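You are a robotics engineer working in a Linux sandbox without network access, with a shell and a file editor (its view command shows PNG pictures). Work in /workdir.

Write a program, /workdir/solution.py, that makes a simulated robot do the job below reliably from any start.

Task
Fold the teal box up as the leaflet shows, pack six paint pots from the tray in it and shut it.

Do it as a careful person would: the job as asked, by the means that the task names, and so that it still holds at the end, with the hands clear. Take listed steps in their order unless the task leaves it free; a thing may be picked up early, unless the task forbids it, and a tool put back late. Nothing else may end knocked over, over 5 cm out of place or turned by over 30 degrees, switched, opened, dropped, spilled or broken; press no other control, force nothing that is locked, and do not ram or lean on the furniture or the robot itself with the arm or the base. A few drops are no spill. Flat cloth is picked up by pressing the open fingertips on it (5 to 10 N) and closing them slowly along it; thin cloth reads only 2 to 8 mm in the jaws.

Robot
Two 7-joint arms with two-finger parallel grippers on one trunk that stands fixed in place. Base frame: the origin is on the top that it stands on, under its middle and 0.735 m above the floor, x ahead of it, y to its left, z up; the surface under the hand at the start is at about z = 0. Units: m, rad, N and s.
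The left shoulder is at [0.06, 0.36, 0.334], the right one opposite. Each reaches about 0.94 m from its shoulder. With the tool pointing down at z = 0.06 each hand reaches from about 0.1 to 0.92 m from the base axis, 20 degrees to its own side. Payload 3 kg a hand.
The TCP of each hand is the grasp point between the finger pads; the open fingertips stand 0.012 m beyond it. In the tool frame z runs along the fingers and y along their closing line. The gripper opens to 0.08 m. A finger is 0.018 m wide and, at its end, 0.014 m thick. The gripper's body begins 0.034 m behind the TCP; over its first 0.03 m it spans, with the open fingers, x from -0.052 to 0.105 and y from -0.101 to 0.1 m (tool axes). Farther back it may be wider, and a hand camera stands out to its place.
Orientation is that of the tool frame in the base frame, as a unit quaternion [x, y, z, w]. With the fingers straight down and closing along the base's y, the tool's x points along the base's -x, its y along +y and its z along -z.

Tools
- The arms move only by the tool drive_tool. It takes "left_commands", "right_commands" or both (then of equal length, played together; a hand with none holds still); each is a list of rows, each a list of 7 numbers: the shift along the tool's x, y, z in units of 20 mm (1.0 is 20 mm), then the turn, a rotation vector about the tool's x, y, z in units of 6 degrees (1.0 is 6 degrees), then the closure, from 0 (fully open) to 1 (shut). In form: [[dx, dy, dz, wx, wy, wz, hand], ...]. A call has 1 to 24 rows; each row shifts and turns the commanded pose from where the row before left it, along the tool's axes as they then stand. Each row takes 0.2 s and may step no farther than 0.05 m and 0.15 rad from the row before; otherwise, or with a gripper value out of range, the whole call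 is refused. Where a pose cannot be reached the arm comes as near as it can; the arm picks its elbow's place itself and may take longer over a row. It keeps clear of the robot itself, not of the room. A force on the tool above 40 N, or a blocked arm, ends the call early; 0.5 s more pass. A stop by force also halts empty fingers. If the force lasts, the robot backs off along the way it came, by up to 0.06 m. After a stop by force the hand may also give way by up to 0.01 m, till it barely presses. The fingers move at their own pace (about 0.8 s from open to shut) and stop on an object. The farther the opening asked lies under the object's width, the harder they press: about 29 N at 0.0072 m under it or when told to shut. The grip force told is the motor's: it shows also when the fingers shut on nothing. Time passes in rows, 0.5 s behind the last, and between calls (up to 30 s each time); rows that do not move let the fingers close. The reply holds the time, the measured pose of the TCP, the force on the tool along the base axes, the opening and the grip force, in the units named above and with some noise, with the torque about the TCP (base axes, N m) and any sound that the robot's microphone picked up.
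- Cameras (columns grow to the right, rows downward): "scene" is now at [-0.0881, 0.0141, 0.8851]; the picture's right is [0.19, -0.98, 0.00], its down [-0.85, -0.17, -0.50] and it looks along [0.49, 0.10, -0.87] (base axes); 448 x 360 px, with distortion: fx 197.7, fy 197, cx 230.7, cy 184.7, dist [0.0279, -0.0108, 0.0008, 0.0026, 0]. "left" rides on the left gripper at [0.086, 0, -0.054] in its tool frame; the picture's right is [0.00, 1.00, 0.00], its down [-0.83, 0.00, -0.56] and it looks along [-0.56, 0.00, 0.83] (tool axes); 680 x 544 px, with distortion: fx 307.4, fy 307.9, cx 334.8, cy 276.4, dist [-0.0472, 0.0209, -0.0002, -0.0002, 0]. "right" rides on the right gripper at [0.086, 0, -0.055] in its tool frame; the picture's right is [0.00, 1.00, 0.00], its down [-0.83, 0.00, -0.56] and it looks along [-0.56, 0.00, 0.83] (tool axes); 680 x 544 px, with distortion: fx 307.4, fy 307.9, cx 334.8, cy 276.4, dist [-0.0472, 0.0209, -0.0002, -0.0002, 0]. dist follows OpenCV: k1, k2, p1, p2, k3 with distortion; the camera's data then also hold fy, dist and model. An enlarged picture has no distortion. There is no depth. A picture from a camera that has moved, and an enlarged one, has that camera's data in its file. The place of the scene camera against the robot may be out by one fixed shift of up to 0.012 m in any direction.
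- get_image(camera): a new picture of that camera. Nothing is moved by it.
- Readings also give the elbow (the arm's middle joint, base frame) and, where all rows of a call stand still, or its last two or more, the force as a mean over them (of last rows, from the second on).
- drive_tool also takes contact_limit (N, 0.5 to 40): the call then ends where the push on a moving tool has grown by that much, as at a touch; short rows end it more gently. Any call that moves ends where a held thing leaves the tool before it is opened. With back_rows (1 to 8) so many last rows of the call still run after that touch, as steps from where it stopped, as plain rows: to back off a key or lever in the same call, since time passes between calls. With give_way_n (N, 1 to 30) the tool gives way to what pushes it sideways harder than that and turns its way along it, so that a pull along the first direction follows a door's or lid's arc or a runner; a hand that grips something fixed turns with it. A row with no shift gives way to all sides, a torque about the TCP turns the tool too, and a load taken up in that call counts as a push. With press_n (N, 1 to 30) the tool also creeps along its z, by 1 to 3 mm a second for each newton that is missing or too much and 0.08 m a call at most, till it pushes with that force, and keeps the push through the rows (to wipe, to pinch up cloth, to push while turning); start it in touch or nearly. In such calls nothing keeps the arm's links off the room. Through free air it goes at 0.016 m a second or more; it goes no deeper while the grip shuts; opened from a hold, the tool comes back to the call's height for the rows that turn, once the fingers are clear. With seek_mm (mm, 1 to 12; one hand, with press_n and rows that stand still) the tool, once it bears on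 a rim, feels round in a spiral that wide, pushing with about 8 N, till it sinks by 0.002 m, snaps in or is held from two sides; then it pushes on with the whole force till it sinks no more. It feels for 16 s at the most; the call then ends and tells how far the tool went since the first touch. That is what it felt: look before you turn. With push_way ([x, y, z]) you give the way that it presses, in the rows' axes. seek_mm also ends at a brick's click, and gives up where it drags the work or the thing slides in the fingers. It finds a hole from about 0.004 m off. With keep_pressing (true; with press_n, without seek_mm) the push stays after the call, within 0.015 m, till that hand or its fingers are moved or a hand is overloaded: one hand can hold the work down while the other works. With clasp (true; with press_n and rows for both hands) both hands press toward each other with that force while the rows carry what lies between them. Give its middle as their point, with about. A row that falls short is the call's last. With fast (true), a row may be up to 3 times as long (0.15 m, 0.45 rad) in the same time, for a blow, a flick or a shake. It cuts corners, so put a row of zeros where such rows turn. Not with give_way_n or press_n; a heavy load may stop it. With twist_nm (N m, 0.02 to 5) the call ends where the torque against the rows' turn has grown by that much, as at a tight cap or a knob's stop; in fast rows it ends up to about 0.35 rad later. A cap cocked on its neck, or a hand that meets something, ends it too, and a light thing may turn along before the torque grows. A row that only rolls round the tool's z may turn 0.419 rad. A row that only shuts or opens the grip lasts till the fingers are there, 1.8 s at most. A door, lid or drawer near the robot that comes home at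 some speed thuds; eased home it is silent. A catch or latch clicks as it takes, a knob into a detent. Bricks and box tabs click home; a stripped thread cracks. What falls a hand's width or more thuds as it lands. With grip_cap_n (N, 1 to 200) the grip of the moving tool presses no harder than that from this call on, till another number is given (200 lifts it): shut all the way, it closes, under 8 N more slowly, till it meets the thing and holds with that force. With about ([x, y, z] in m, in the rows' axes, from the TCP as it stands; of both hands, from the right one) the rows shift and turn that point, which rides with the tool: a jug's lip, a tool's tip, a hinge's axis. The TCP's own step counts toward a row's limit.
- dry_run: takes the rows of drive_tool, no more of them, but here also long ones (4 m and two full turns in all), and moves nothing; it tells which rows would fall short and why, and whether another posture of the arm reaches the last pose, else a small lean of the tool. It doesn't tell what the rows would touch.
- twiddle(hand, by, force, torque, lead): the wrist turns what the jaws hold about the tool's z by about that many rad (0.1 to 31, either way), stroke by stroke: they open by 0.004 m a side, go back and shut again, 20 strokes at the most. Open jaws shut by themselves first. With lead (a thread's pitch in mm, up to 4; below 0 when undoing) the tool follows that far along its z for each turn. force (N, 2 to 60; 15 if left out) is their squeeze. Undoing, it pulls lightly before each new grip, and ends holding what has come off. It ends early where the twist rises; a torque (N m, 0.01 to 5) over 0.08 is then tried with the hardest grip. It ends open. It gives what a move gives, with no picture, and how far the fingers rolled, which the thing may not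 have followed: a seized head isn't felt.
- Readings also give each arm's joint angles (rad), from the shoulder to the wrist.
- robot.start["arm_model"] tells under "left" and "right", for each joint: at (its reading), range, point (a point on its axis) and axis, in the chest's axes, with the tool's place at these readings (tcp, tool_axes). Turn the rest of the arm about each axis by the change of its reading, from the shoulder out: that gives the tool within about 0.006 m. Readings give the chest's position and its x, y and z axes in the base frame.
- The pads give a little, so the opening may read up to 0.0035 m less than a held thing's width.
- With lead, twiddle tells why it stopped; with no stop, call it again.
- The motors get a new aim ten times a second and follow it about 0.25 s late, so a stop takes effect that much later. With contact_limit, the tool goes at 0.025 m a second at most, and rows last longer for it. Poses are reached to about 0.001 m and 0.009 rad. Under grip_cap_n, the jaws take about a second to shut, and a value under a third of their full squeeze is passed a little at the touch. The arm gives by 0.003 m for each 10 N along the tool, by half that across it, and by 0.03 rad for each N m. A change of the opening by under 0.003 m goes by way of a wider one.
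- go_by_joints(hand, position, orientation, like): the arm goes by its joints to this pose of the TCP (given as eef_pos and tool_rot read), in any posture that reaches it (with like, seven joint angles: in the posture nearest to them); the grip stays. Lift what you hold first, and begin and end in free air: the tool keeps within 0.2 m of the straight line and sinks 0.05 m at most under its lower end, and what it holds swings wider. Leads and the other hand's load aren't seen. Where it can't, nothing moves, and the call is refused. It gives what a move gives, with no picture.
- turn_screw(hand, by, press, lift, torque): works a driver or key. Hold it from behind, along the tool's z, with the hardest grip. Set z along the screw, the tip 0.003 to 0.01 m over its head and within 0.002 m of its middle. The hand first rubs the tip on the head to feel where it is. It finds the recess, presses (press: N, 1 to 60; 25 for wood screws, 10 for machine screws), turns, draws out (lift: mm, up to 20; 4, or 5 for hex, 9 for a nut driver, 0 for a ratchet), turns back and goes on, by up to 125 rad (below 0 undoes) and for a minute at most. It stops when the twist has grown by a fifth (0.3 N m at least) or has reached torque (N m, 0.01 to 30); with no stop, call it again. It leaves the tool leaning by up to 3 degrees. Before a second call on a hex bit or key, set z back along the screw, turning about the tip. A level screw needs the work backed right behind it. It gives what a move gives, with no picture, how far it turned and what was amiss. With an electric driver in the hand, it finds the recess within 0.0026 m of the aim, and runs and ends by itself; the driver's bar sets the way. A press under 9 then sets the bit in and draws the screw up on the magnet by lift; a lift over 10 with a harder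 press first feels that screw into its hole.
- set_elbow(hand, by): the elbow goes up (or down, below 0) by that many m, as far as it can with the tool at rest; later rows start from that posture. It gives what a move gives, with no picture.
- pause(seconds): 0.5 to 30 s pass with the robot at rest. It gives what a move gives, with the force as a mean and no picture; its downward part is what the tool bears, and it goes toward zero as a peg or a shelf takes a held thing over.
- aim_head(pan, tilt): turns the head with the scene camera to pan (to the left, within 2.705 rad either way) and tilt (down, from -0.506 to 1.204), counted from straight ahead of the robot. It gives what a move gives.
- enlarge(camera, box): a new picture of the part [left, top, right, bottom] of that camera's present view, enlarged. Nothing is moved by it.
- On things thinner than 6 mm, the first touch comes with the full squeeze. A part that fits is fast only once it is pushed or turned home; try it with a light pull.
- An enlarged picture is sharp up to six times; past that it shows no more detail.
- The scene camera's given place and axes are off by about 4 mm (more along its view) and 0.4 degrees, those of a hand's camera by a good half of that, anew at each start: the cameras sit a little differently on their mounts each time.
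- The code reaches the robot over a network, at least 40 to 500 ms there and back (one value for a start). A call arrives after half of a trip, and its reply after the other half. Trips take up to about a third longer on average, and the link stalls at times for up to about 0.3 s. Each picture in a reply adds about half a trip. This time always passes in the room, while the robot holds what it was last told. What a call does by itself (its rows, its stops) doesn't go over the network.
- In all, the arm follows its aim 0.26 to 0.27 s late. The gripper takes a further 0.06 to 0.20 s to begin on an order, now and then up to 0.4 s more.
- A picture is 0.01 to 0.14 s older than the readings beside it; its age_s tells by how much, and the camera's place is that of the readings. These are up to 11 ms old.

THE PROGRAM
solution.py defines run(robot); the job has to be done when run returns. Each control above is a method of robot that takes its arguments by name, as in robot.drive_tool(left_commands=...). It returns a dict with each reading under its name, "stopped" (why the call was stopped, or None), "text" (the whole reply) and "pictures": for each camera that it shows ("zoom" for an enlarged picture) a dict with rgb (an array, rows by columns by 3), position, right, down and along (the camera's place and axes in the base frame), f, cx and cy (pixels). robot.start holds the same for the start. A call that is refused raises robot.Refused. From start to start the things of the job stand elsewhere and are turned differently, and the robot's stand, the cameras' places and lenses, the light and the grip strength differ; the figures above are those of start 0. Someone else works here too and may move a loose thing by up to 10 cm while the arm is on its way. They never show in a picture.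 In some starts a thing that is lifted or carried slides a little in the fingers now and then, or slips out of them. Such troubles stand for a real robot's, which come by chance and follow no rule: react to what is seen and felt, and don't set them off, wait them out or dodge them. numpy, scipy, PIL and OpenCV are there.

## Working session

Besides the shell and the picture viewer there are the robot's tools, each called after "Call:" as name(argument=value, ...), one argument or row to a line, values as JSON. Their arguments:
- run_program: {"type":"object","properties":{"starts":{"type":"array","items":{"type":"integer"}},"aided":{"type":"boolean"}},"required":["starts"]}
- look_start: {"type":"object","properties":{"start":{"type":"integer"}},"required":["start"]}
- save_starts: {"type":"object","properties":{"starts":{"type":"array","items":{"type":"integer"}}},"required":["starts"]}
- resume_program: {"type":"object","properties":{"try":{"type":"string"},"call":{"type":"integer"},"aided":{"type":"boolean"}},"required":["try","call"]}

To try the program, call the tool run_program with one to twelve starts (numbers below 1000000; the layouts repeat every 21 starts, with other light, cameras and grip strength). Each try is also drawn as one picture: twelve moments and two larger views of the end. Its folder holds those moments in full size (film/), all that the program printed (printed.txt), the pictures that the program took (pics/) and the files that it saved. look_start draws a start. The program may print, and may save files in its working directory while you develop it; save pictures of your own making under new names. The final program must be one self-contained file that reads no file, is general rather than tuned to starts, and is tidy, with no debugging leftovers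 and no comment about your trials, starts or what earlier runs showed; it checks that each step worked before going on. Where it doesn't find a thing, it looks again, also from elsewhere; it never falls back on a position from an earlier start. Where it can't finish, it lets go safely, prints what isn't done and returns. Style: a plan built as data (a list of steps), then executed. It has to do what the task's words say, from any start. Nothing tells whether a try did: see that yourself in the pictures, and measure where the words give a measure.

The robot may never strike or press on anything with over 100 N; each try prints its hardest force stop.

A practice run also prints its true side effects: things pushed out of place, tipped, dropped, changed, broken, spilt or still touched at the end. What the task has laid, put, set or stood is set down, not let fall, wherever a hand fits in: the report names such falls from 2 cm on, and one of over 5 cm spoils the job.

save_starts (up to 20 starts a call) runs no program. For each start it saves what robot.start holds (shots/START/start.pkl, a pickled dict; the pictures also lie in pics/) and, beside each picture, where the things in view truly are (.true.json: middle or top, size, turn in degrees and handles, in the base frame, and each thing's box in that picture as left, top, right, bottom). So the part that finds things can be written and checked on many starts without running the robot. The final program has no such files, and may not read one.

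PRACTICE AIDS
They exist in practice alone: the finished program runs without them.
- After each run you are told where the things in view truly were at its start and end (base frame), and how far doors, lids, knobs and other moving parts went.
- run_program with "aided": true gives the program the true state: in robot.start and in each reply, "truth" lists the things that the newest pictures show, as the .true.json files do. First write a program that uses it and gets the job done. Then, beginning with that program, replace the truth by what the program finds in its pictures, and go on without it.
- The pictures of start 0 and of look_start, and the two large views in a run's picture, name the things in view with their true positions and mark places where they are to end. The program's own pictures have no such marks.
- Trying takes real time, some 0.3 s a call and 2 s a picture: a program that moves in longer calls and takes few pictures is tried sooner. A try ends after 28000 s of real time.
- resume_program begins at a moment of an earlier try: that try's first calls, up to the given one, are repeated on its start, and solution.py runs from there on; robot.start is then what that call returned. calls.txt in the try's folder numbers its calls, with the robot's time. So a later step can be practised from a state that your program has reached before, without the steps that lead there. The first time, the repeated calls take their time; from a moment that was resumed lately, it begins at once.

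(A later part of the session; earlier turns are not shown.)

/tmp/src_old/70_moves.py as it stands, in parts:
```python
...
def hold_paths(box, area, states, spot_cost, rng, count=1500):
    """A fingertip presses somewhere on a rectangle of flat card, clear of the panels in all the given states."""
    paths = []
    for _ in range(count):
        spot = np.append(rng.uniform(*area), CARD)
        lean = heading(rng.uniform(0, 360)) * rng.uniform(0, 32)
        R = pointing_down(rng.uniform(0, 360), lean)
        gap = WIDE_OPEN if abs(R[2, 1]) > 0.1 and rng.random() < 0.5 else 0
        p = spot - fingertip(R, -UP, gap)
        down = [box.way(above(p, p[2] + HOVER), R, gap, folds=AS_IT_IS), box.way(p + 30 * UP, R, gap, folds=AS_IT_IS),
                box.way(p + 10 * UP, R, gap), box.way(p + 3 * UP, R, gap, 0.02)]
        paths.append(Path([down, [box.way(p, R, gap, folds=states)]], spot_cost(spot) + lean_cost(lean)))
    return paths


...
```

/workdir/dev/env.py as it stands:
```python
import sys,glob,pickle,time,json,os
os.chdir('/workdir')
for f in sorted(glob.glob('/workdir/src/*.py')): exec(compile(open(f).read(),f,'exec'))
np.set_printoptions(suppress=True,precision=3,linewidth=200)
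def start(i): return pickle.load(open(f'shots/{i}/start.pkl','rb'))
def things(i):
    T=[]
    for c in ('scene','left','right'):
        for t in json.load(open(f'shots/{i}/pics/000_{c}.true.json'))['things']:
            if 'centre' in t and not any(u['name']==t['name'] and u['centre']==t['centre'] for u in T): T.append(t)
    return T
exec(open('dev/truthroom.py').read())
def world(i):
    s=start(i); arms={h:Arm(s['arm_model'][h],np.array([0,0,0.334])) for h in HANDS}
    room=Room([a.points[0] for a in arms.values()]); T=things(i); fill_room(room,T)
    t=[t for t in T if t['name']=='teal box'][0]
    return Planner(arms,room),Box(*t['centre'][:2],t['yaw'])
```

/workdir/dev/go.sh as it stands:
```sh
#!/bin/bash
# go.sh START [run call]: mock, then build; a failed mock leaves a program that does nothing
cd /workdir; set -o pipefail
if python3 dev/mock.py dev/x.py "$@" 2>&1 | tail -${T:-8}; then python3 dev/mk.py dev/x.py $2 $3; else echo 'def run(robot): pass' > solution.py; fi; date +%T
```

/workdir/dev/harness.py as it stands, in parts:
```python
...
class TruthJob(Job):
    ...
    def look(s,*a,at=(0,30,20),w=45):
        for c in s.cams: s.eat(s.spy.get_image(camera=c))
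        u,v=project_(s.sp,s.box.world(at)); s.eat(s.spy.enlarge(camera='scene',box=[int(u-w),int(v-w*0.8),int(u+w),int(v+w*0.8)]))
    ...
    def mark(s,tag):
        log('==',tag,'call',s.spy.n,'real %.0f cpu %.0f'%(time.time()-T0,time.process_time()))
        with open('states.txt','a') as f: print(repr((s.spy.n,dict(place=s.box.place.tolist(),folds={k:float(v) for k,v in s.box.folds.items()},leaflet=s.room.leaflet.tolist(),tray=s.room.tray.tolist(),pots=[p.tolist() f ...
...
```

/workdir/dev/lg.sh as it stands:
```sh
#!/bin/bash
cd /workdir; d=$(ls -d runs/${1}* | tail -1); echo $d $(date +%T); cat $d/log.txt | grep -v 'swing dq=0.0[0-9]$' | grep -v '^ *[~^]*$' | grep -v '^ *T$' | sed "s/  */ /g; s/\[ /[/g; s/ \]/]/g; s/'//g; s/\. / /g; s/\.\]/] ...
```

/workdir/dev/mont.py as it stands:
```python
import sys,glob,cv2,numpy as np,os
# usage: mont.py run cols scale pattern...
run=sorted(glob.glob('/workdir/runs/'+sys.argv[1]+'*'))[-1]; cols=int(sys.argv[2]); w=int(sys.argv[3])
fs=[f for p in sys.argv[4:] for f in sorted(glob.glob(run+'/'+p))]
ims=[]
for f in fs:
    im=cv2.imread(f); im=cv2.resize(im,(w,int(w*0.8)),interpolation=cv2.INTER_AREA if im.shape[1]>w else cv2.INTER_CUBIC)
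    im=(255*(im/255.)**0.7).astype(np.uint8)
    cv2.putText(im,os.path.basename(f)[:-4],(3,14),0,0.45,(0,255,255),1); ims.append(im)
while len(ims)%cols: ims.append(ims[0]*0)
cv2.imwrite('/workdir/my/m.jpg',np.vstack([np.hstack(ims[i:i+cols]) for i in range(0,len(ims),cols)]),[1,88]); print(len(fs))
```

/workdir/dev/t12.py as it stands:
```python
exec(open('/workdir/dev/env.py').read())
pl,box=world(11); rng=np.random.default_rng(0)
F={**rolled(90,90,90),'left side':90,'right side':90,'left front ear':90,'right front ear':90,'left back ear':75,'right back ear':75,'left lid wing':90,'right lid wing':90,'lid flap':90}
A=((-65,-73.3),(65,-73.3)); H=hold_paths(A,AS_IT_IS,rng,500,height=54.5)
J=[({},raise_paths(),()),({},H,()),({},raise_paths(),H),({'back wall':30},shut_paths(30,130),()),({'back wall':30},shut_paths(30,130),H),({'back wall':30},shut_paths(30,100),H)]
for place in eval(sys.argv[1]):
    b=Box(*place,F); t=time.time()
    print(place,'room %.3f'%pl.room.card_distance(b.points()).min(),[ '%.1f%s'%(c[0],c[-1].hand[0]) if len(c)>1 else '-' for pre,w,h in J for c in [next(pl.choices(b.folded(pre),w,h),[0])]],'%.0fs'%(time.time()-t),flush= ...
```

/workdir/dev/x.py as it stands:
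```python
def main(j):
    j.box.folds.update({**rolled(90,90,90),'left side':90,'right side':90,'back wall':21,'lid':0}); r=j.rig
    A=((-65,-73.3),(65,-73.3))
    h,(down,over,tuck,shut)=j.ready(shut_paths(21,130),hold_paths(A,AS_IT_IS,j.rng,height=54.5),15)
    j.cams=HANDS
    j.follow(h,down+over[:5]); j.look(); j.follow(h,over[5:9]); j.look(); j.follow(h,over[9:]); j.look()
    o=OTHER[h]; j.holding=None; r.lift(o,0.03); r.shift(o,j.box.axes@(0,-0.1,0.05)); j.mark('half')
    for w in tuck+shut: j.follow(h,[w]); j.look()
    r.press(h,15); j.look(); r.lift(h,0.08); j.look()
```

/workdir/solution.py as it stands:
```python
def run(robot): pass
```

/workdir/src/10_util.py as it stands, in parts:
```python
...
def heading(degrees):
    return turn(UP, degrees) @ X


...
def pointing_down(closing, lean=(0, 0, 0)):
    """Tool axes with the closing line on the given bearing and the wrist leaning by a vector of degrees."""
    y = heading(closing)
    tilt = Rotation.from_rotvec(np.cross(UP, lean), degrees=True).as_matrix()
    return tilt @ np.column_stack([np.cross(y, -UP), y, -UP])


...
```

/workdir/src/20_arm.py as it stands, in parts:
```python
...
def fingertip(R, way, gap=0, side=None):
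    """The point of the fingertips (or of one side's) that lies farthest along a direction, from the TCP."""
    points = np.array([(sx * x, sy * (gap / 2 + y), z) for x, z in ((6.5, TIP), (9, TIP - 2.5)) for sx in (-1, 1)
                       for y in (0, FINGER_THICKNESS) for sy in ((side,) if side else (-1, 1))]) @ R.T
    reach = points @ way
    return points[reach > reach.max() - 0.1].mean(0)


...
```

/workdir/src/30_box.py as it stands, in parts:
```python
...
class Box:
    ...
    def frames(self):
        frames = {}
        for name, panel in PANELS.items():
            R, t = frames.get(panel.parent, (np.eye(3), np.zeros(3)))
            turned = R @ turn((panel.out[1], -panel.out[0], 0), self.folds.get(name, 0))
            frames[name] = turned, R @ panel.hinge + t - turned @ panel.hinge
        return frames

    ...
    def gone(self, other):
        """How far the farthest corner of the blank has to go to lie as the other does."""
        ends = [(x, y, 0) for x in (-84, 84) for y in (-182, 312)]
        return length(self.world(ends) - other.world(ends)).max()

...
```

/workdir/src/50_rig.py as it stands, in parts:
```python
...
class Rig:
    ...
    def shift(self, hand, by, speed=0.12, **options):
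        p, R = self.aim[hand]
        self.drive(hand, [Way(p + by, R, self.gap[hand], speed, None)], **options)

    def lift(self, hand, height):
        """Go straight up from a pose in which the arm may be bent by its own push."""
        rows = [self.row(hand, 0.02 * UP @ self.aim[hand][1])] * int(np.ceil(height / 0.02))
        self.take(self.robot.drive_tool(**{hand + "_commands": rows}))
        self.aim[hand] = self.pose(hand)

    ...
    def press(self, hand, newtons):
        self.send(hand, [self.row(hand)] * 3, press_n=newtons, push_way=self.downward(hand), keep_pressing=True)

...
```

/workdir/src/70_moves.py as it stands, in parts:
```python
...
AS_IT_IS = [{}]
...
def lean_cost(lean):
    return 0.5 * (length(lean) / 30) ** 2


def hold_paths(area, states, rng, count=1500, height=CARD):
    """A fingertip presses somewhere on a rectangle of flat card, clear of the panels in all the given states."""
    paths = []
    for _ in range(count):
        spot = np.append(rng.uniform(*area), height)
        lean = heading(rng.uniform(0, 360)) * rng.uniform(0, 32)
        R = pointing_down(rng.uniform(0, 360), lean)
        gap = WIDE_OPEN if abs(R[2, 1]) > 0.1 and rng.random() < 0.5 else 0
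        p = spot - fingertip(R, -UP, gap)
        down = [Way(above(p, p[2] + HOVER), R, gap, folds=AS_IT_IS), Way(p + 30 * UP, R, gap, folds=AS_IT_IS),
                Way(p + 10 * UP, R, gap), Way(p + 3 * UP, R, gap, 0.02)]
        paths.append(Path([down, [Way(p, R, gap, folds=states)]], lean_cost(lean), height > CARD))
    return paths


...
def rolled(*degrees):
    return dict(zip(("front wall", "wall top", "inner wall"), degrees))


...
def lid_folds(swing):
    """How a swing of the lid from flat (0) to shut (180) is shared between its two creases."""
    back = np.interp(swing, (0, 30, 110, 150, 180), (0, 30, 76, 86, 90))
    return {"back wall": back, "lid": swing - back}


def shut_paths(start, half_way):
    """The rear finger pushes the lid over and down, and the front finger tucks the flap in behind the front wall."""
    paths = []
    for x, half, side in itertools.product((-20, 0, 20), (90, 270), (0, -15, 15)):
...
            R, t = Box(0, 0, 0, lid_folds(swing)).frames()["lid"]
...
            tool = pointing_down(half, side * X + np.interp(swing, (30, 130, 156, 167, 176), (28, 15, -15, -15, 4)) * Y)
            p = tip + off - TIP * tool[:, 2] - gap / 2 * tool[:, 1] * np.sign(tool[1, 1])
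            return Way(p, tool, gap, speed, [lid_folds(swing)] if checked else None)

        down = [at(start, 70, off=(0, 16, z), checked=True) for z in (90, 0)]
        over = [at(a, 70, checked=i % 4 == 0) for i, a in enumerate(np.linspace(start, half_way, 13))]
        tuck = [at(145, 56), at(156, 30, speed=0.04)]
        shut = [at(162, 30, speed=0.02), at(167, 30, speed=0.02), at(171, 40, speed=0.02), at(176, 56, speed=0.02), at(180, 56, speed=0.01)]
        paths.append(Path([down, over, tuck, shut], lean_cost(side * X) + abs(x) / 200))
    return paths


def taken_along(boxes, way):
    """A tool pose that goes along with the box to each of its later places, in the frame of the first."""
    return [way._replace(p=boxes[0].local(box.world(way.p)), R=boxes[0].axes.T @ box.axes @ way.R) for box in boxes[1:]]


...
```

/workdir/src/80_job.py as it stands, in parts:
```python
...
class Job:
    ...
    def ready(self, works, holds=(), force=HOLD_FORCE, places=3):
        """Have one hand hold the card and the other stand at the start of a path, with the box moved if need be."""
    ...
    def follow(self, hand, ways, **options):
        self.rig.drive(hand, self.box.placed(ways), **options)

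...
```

```bash
cd /workdir; sed -i 's/shut_paths(21,130)/shut_paths(21,120)/' dev/x.py; sed -i 's/tuck = \[at(145, 56)/tuck = [at(132, 66), at(145, 56)/' src/70_moves.py; T=4 dev/go.sh 11 051 396
```

```text
 r c0.09 p[-105.  -56.] cam-105 lean[ 4. -8.] gap80  l c0.56 p[ 20. 233.] cam-0 lean[-0. 27.] gap70 
== half t=31 calls 14 cpu 3 [ 0.37  0.12 -2.  ]
20:54:34
```

Call:
resume_program(
  try="051_start11",
  call=396,
  aided=true,
)

```text
start 11: the program ran to its end; ended at 800 s after 26 calls; force stops 1, the hardest at 47 N; side effects: paint box lid is still touched; paint box flap is still touched; picture: runs/053_start11/film.png
truly, at the start (base frame, m): teal box middle [0.196, 0.149, 0.002], turned -61.0 degrees; paint pot middle [0.165, -0.119, 0.018], turned -57.0 degrees; teal box inside top [0.197, 0.15, 0.003], turned -61.0 degrees; paint pot middle [0.257, -0.151, 0.018], turned -55.0 degrees; paint pot middle [0.101, -0.149, 0.018], turned -85.0 degrees; paint pot middle [0.13, -0.21, 0.018], turned -71.0 degrees; paint pot middle [0.193, -0.181, 0.018], turned -83.0 degrees; paint pot middle [0.228, -0.09, 0.018], turned -69.0 degrees; folded blue t-shirt middle [0.326, -0.467, 0.031], turned -89.0 degrees; folded green t-shirt middle [0.328, -0.463, 0.01], turned -91.0 degrees; box leaflet middle [0.641, 0.166, 0.133], turned -101.0 degrees; teal box right lid wing middle [0.421, 0.161, 0.002], turned to 0.0 degrees (shut 90.0, open 0.0); teal box right back ear middle [0.338, 0.103, 0.002], turned to 0.0 degrees (shut 90.0, open 0.0)
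truly, at the end (base frame, m): teal box middle [0.39, -0.13, 0.002], turned 3.0 degrees; paint pot middle [0.162, -0.122, 0.018], turned -57.0 degrees; teal box inside top [0.39, -0.129, 0.003], turned 3.0 degrees; paint pot middle [0.254, -0.154, 0.018], turned -55.0 degrees; paint pot middle [0.098, -0.151, 0.018], turned -85.0 degrees; paint pot middle [0.127, -0.213, 0.018], turned -71.0 degrees; paint pot middle [0.19, -0.183, 0.018], turned -83.0 degrees; paint pot middle [0.225, -0.092, 0.018], turned -69.0 degrees; teal box lid flap middle [0.381, 0.038, 0.165], turned to 106.8 degrees (shut 90.0, open 0.0); teal box lid middle [0.382, 0.02, 0.099], turned to 9.9 degrees (shut 90.0, open 0.0); teal box left lid wing middle [0.302, 0.001, 0.112], turned to 86.3 degrees (shut 90.0, open 0.0); teal box right lid wing middle [0.462, 0.009, 0.112], turned to 89.8 degrees (shut 90.0, open 0.0); teal box back wall middle [0.385, -0.036, 0.02], turned to 47.2 degrees (shut 90.0, open 0.0); teal box left back ear middle [0.33, -0.062, 0.027], turned to 94.3 degrees (shut 90.0, open 0.0); teal box right back ear middle [0.442, -0.056, 0.027], turned to 93.3 degrees (shut 90.0, open 0.0); teal box left side middle [0.306, -0.135, 0.027], turned to 89.1 degrees (shut 90.0, open 0.0)
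truly, parts that move: teal box right lid wing turns from 90 (shut) to 0 (open) degrees: 0 at the start, 0 to 89.8 on the way, 89.8 at the end; teal box right back ear turns from 90 (shut) to 0 (open) degrees: 0 at the start, 0 to 93.6 on the way, 93.3 at the end; teal box wall top turns from 90 (shut) to 0 (open) degrees: 86.5 at the start, 86.4 to 86.5 on the way, 86.4 at the end; teal box lid flap turns from 90 (shut) to 0 (open) degrees: 89.8 at the start, 89.8 to 106.8 on the way, 106.8 at the end; teal box left front ear turns from 90 (shut) to 0 (open) degrees: 89.6 at the start, 89.6 to 90.2 on the way, 89.6 at the end; teal box inner wall turns from 90 (shut) to 0 (open) degrees: 92.7 at the start, 92.7 to 92.8 on the way, 92.8 at the end; teal box front wall turns from 90 (shut) to 0 (open) degrees: 89.4 at the start, 89.4 to 90.5 on the way, 90.5 at the end; teal box lid turns from 90 (shut) to 0 (open) degrees: -0.6 at the start, -0.6 to 25.3 on the way, 9.9 at the end
```

```bash
cd /workdir; dev/lg.sh | grep -v 'T @\[[^]]*\]$' ; python3 dev/mont.py 053 4 380 'pics/*zoom.png'
```

```text
runs/053_start11 20:56:08
 opt r c0.09 p[-105 -56] cam-105 lean[4 -8] gap80
 opt l c0.56 p[20 233] cam-0 lean[-0 27] gap70
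400 t777 r [-104.8 -56.2 157.8] F [-0 -0.1 0.1] M o80.0 h0
401 t778 l [19.7 248.6 175.1] F [0 0.1 -0] M o69.8 h-0
402 t781 r [-105.1 -56.1 76.6] F [-0.2 -1 -0.1] M o80.0 h-1
403 t782 r [-105 -54.9 70.7] F [-3.6 -0.8 11.4] M o79.5 h-0
404 t786 l [19 170.9 154.9] F [-0.8 0.2 0.1] M o69.8 h15
 T @[0.371 0.12 -2] FLAP=90 LID=5 LFE=90 LS=89 RLW=90 WT=86 LLW=86 IW=93
 T @[0.371 0.12 -2] FW=90
408 t789 l [19.5 80.7 180.1] F [0.8 0.1 -0.1] M o69.8 h15
 T @[0.371 0.12 -2] LID=9 LBE=95
412 t792 l [19.6 1.8 168.5] F [-0.5 0.9 0.6] M o69.6 h16
 T @[0.371 0.12 -2] LID=25
416 t794 r [-104.6 -55.7 105.2] F [0.4 -0.4 -0.9] M o80.1 h1
417 t796 r [-105.2 -155.5 155.4] F [0.2 0 -0.4] M o80.1 h0
== half call 417 real 40 cpu 3
418 t797 l [19.4 -19.5 155.2] F [-0.9 0.7 3.5] M o65.8 h0
 T @[0.358 -0.007 -10] FLAP=96 LID=16 BW=56 RBE=94
422 t800 l [21 31.9 137.9] F [0 -0.1 0] M o55.6 h-2 stopped in row 8 (right hand): the force on the tool passed its limit at 47 N (the readings are from after the stop) (hand on the other arm); the commanded pose is now the measured one
: rows[i:i + 24]}, **options),
 may_stop="contact_limit" in options)
 File "solution.py", line 413, in take
 raise Failed(reply["stopped"])
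<run_path>.Failed: stopped in row 8 (right hand): the force on the tool passed its limit at 47 N (the readings are from after the stop) (hand on the other arm); the commanded pose is now the measured one
5
```

View /workdir/my/m.jpg

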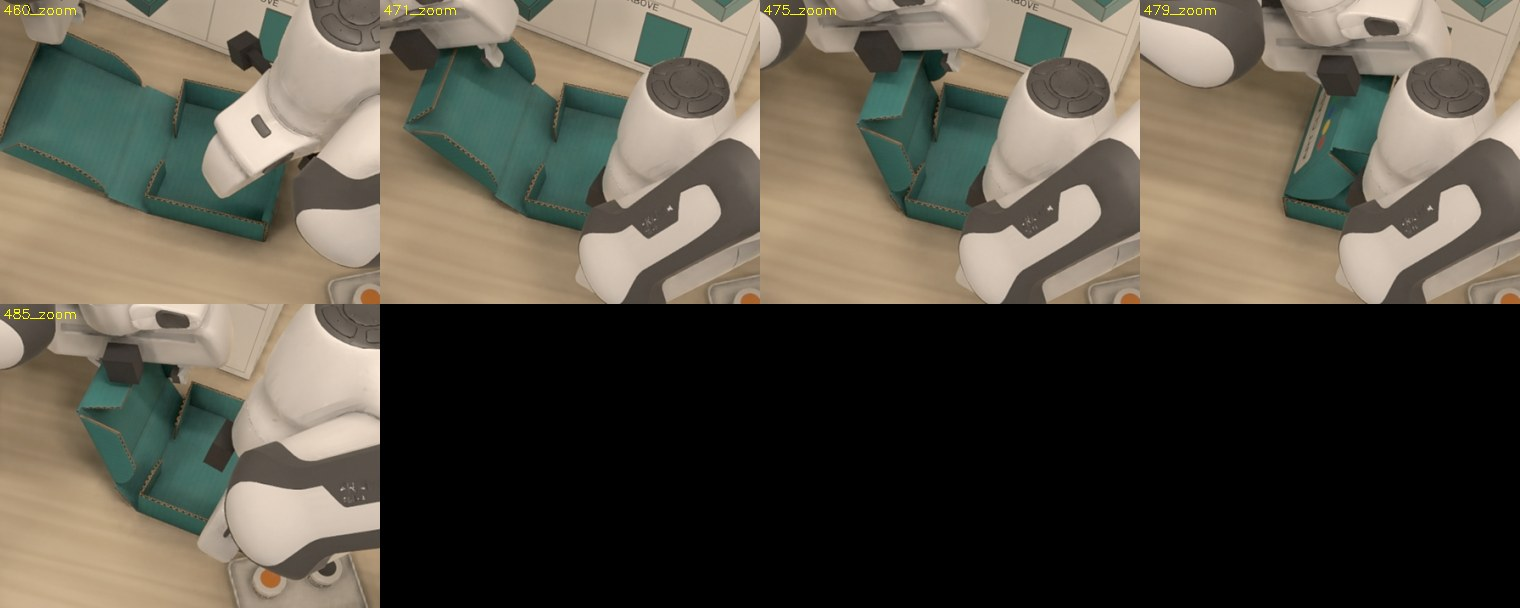

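```bash
cd /workdir; python3 - <<'E'
s=open('src/70_moves.py').read()
s=s.replace("(0, 30, 110, 150, 180), (0, 30, 76, 86, 90)","(0, 30, 85, 115, 180), (0, 30, 76, 89, 90)")
a=s.index('def shut_paths'); b=s.index('def taken_along')
s=s[:a]+'''def steady_paths(rng, count=700):
    """A fingertip presses on top of the front wall, from well in front so that the lid can come down."""
    paths = []
    for _ in range(count):
        lean = heading(rng.uniform(-150, -30)) * rng.uniform(15, 55)
        R = pointing_down(rng.uniform(0, 360), lean)
        p = np.array([rng.uniform(-66, 66), -73.3, 54.5]) - fingertip(R, -UP)
        down = [Way(p + 60 * UP, R, folds=AS_IT_IS), Way(p + 10 * UP, R), Way(p + 3 * UP, R, 0, 0.02)]
        paths.append(Path([down, [Way(p, R, folds=[lid_folds(148)])]], lean_cost(lean / 2)))
    return paths


def shut_paths(start):
    """The rear finger pushes the lid over and down, and the front finger tucks the flap in behind the front wall."""
    paths = []
    for x, half, side in itertools.product((-30, -15, 0, 15, 30), (90, 270), (0, -10, 10, -20, 20)):
        def at(swing, gap, off=(0, 0, 0), speed=0.07, checked=False):
            R, t = Box(0, 0, 0, lid_folds(swing)).frames()["lid"]
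            tip = R @ (x, 270.5, 0) + t - np.interp(swing, (25, 80), (12, 33)) * (UP if swing < 90 else R @ Y)
            tool = pointing_down(half, side * X + np.interp(swing, (30, 130, 156, 167, 176), (28, 12, -10, -10, 4)) * Y)
            p = tip + off - TIP * tool[:, 2] - gap / 2 * tool[:, 1] * np.sign(tool[1, 1])
            return Way(p, tool, gap, speed, [lid_folds(swing)] if checked else None)

        down = [at(start, 70, off=(0, 16, z), checked=True) for z in (90, 0)]
        over = [at(a, 70, checked=i % 4 == 0) for i, a in enumerate(np.linspace(start, 135, 13))] + [at(148, 50)]
        shut = [at(a, gap, speed=0.02, checked=a in (156, 167, 180))
                for a, gap in ((156, 30), (162, 30), (167, 30), (171, 40), (176, 56), (180, 56))]
        paths.append(Path([down, over, shut], lean_cost(side * X) + abs(x) / 200))
    return paths


'''+s[b:]
s=s.replace('def hold_paths(area, states, rng, count=1500, height=CARD):','def hold_paths(area, states, rng, count=1500):').replace('rng.uniform(*area), height)','rng.uniform(*area), CARD)').replace("lean_cost(lean), height > CARD))","lean_cost(lean), False))")
open('src/70_moves.py','w').write(s)
s=open('dev/t12.py').read()
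s=s.replace("hold_paths(A,AS_IT_IS,rng,500,height=54.5)","steady_paths(rng)").replace("shut_paths(30,130)","shut_paths(21)").replace(",({'back wall':30},shut_paths(30,100),H)","").replace("':30}","':21}")
open('dev/t12.py','w').write(s)
E
python3 dev/t12.py "[(0.37,0.12,-2),(0.356,0.202,-2),(0.38,0.05,0),(0.3,0.13,-20),(0.36,0.1,15),(0.33,0.1,-10)]"
cat > dev/x.py <<'E'
def main(j):
    j.box.folds.update({**rolled(90,90,90),'left side':90,'right side':90,'back wall':21,'lid':0}); r=j.rig
    h,(down,over,shut)=j.ready(shut_paths(21),steady_paths(j.rng),12)
    j.cams=HANDS; box=j.box
    def L():
        j.look(); assert box.gone(j.box)<0.02; j.box=box
    j.follow(h,down+over); L()
    o=OTHER[h]; j.holding=None; r.shift(o,j.box.axes@(0,-0.002,0.012)); r.shift(o,j.box.axes@(0,-0.04,0)); L(); j.mark('half')
    for w in shut: j.follow(h,[w]); L()
    r.press(h,15); L(); r.lift(h,0.02); L(); r.lift(h,0.06); L()
E
T=4 dev/go.sh 11 051 396
```

```text
(0.37, 0.12, -2) room 0.066 ['0.2l', '0.1l', '0.4l', '0.5l', '2.0l'] 1s
(0.356, 0.202, -2) room 0.095 ['0.2l', '0.1r', '0.3l', '0.9l', '2.0l'] 1s
(0.38, 0.05, 0) room 0.042 ['0.1l', '0.1l', '0.4l', '0.4l', '2.4l'] 2s
(0.3, 0.13, -20) room 0.097 ['0.2l', '0.1l', '0.4l', '0.8l', '-'] 2s
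(0.36, 0.1, 15) room 0.058 ['1.2l', '0.1l', '1.4l', '-', '-'] 1s
(0.33, 0.1, -10) room 0.072 ['0.2l', '0.1l', '0.4l', '0.5l', '2.0l'] 2s
 r c0.53 p[-46. -83.] cam-125 lean[-35. -21.] gap0  l c0.91 p[ 34. 233.] cam-2 lean[10. 27.] gap70 
== half t=34 calls 15 cpu 1 [ 0.37  0.12 -2.  ]
20:56:47
```

Call:
resume_program(
  try="051_start11",
  call=396,
  aided=true,
)

```text
start 11: the program ran to its end; ended at 814 s after 53 calls; force stops 0; side effects: paint box lid is still touched; picture: runs/054_start11/film.png
truly, at the start (base frame, m): teal box middle [0.196, 0.149, 0.002], turned -61.0 degrees; paint pot middle [0.165, -0.119, 0.018], turned -57.0 degrees; teal box inside top [0.197, 0.15, 0.003], turned -61.0 degrees; paint pot middle [0.257, -0.151, 0.018], turned -55.0 degrees; paint pot middle [0.101, -0.149, 0.018], turned -85.0 degrees; paint pot middle [0.13, -0.21, 0.018], turned -71.0 degrees; paint pot middle [0.193, -0.181, 0.018], turned -83.0 degrees; paint pot middle [0.228, -0.09, 0.018], turned -69.0 degrees; folded blue t-shirt middle [0.326, -0.467, 0.031], turned -89.0 degrees; folded green t-shirt middle [0.328, -0.463, 0.01], turned -91.0 degrees; box leaflet middle [0.641, 0.166, 0.133], turned -101.0 degrees; teal box right lid wing middle [0.421, 0.161, 0.002], turned to 0.0 degrees (shut 90.0, open 0.0); teal box right back ear middle [0.338, 0.103, 0.002], turned to 0.0 degrees (shut 90.0, open 0.0)
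truly, at the end (base frame, m): teal box middle [0.372, 0.114, 0.002], turned -6.0 degrees; paint pot middle [0.165, -0.119, 0.018], turned -57.0 degrees; paint pot middle [0.257, -0.151, 0.018], turned -55.0 degrees; paint pot middle [0.101, -0.149, 0.018], turned -85.0 degrees; paint pot middle [0.13, -0.21, 0.018], turned -71.0 degrees; paint pot middle [0.193, -0.181, 0.018], turned -83.0 degrees; paint pot middle [0.228, -0.09, 0.018], turned -69.0 degrees; teal box lid flap middle [0.367, 0.066, 0.112], turned to 90.3 degrees (shut 90.0, open 0.0); teal box wall top middle [0.364, 0.041, 0.053], turned to 86.4 degrees (shut 90.0, open 0.0); teal box front wall middle [0.364, 0.038, 0.027], turned to 89.4 degrees (shut 90.0, open 0.0); teal box inner wall middle [0.365, 0.045, 0.028], turned to 92.8 degrees (shut 90.0, open 0.0); teal box lid middle [0.375, 0.137, 0.091], turned to 63.8 degrees (shut 90.0, open 0.0); teal box right lid wing middle [0.452, 0.115, 0.077], turned to 89.8 degrees (shut 90.0, open 0.0); teal box right front ear middle [0.419, 0.036, 0.027], turned to 89.6 degrees (shut 90.0, open 0.0); teal box right side middle [0.456, 0.105, 0.027], turned to 89.7 degrees (shut 90.0, open 0.0); teal box left lid wing middle [0.293, 0.132, 0.077], turned to 87.7 degrees (shut 90.0, open 0.0)
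truly, parts that move: teal box right lid wing turns from 90 (shut) to 0 (open) degrees: 0 at the start, 0 to 89.8 on the way, 89.8 at the end; teal box right back ear turns from 90 (shut) to 0 (open) degrees: 0 at the start, 0 to 93.8 on the way, 93.8 at the end; teal box wall top turns from 90 (shut) to 0 (open) degrees: 86.5 at the start, 86.4 to 86.5 on the way, 86.4 at the end; teal box lid flap turns from 90 (shut) to 0 (open) degrees: 89.8 at the start, 89.8 to 116.7 on the way, 90.3 at the end; teal box left front ear turns from 90 (shut) to 0 (open) degrees: 89.6 at the start, 89.6 to 89.7 on the way, 89.6 at the end; teal box inner wall turns from 90 (shut) to 0 (open) degrees: 92.7 at the start, 92.7 to 92.8 on the way, 92.8 at the end; teal box front wall turns from 90 (shut) to 0 (open) degrees: 89.4 at the start, 89.4 to 90 on the way, 89.4 at the end; teal box lid turns from 90 (shut) to 0 (open) degrees: -0.6 at the start, -0.6 to 92.1 on the way, 63.8 at the end
```

```bash
cd /workdir; dev/lg.sh | grep -v 'T @\[[^]]*\]$' ; python3 dev/mont.py 054 4 380 'pics/*zoom.png'
```

```text
runs/054_start11 20:58:57
 opt r c0.53 p[-46 -83] cam-125 lean[-35 -21] gap0
 opt l c0.91 p[34 233] cam-2 lean[10 27] gap70
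401 t780 l [33.8 249 174.7] F [0.1 0.1 0.1] M o69.6 h0
402 t782 r [-46.1 -82.6 74.1] F [0.2 -0.2 -1] M o0.0 h-0
403 t784 r [-46.2 -82.4 69.4] F [0 -0.4 6.3] M o0.0 h-0
404 t789 l [32.3 125.4 174.1] F [0.2 0.1 -0.8] M o69.6 h12
405 t794 l [31.5 -41.7 123.3] F [0.7 0.6 -0.1] M o49.7 h12
 T @[0.371 0.12 -2] FLAP=90 LFE=90 WT=86 FW=90 IW=93 LID=58 RLW=90 LLW=87
 T @[0.371 0.12 -2] LS=89
 T @[0.371 0.12 -2] RFE=90
409 t795 r [-45.9 -85.1 76.3] F [0.2 1.1 -1.3] M o0.0 h2
410 t796 r [-45.6 -123.9 76.8] F [0.4 -0.4 0.6] M o0.0 h0
 T @[0.371 0.119 -3] RS=89
== half call 413 real 33 cpu 2
414 t798 l [31.1 -39.8 108.4] F [0 -0.5 0.9] M o30.2 h-0
 T @[0.371 0.124 -3] FLAP=117 LID=66
418 t800 l [31.6 -44.4 97.9] F [-0.4 -0 0.9] M o30.1 h-1
 T @[0.371 0.124 -3] FLAP=114 LID=72
422 t802 l [30.8 -46.9 89.3] F [-0.6 -1.3 1.4] M o30.0 h1
 T @[0.371 0.125 -3] FLAP=110 LID=77
426 t804 l [30.9 -52.7 83] F [0.1 0.3 1.5] M o40.1 h0
 T @[0.371 0.122 -4] FLAP=97 LID=81
430 t806 l [32 -60.4 77.5] F [-0.5 -0.2 -0.1] M o56.2 h-0
 T @[0.372 0.118 -5] FLAP=94 LID=85
434 t808 l [31.6 -61 69.1] F [-1 -0.4 2.3] M o56.2 h-0
 T @[0.372 0.118 -5] FLAP=90 LID=90
438 t810 l [31.5 -61 64.2] F [-1.5 0.4 7.5] M o56.2 h0
 T @[0.372 0.118 -5] LID=92
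442 t812 l [31.7 -61.2 78.8] F [0.6 0.5 1.1] M o56.2 h0
 T @[0.372 0.117 -5] LID=88
446 t814 l [32.1 -60.4 140.1] F [0.2 -0.4 1] M o56.2 h0
 T @[0.372 0.114 -6] LID=64
Traceback (most recent call last):
 File "solution.py", line 1203, in run
 try: main(TruthJob(robot))
 File "solution.py", line 1214, in main
 r.press(h,15); L(); r.lift(h,0.02); L(); r.lift(h,0.06); L()
 File "solution.py", line 1210, in L
 j.look(); assert box.gone(j.box)<0.02; j.box=box
AssertionError
12
```

View /workdir/my/m.jpg

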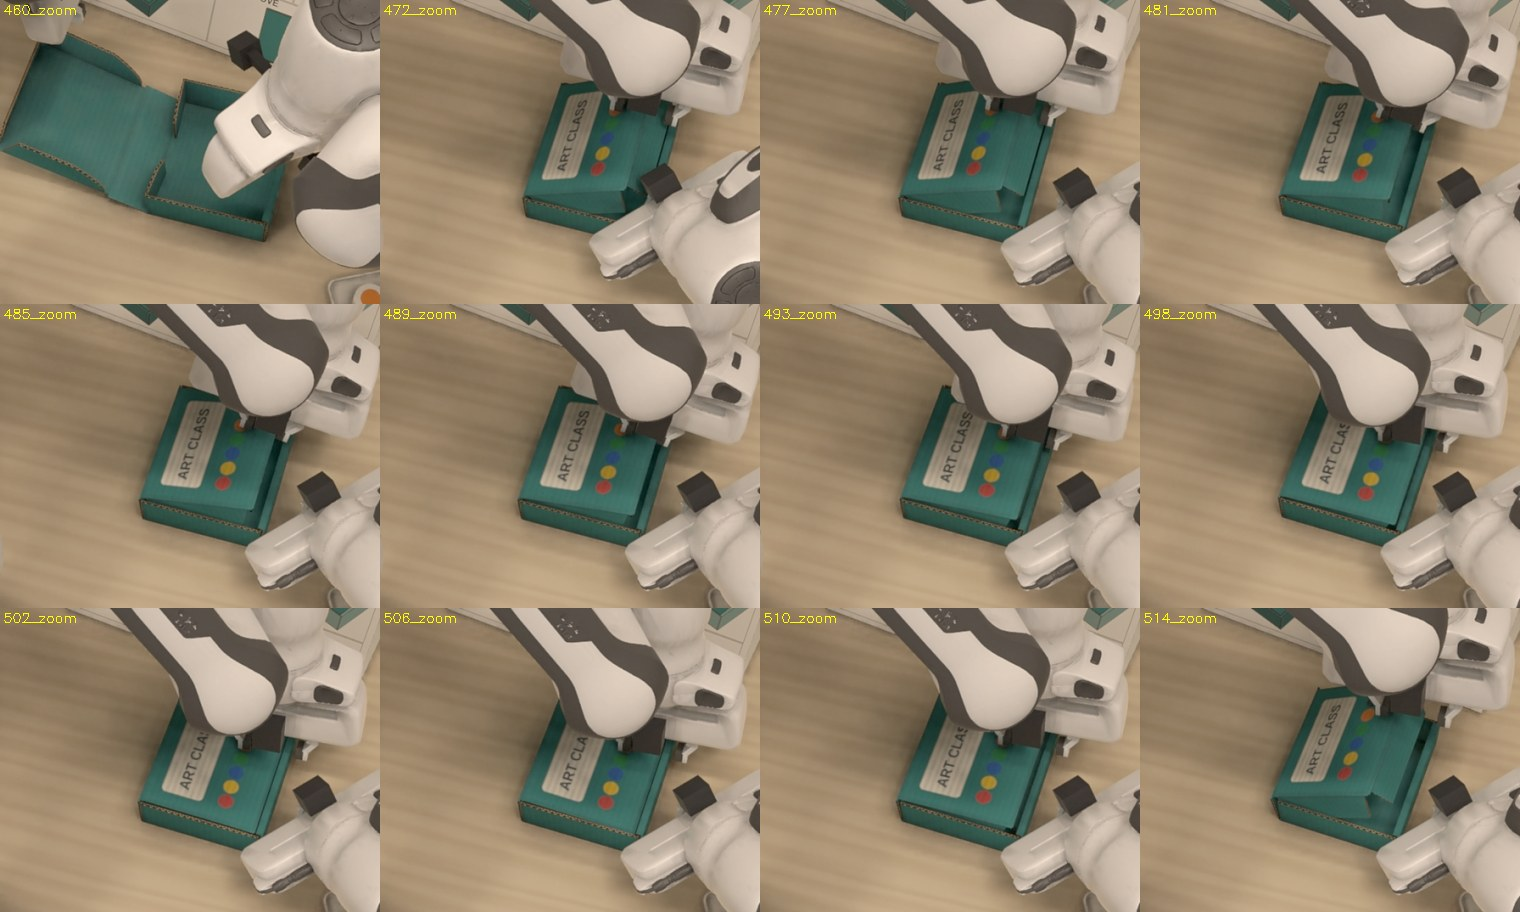

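```bash
cd /workdir; ls; wc -l src/* dev/*.py
```

```text
dev
my
pics
runs
shots
solution.py
src
start0
   64 src/10_util.py
  146 src/20_arm.py
  172 src/30_box.py
   93 src/50_rig.py
  185 src/60_planner.py
  275 src/70_moves.py
  188 src/80_job.py
   20 dev/base.py
   40 dev/e1.py
   23 dev/e10.py
   27 dev/e2.py
   12 dev/e3.py
   29 dev/e4.py
   17 dev/e5.py
   17 dev/e6.py
   25 dev/e7.py
   32 dev/e8.py
   11 dev/e9.py
   17 dev/env.py
   71 dev/harness.py
   21 dev/kin.py
   90 dev/lib1.py
   10 dev/mk.py
   50 dev/mock.py
   11 dev/mont.py
   13 dev/t1.py
   17 dev/t10.py
   12 dev/t11.py
    8 dev/t12.py
    9 dev/t13.py
   16 dev/t2.py
   23 dev/t3.py
   15 dev/t4.py
   24 dev/t5.py
   18 dev/t6.py
   13 dev/t7.py
   12 dev/t8.py
   12 dev/t9.py
    6 dev/truthroom.py
   13 dev/vt.py
   10 dev/x.py
 1867 total
```

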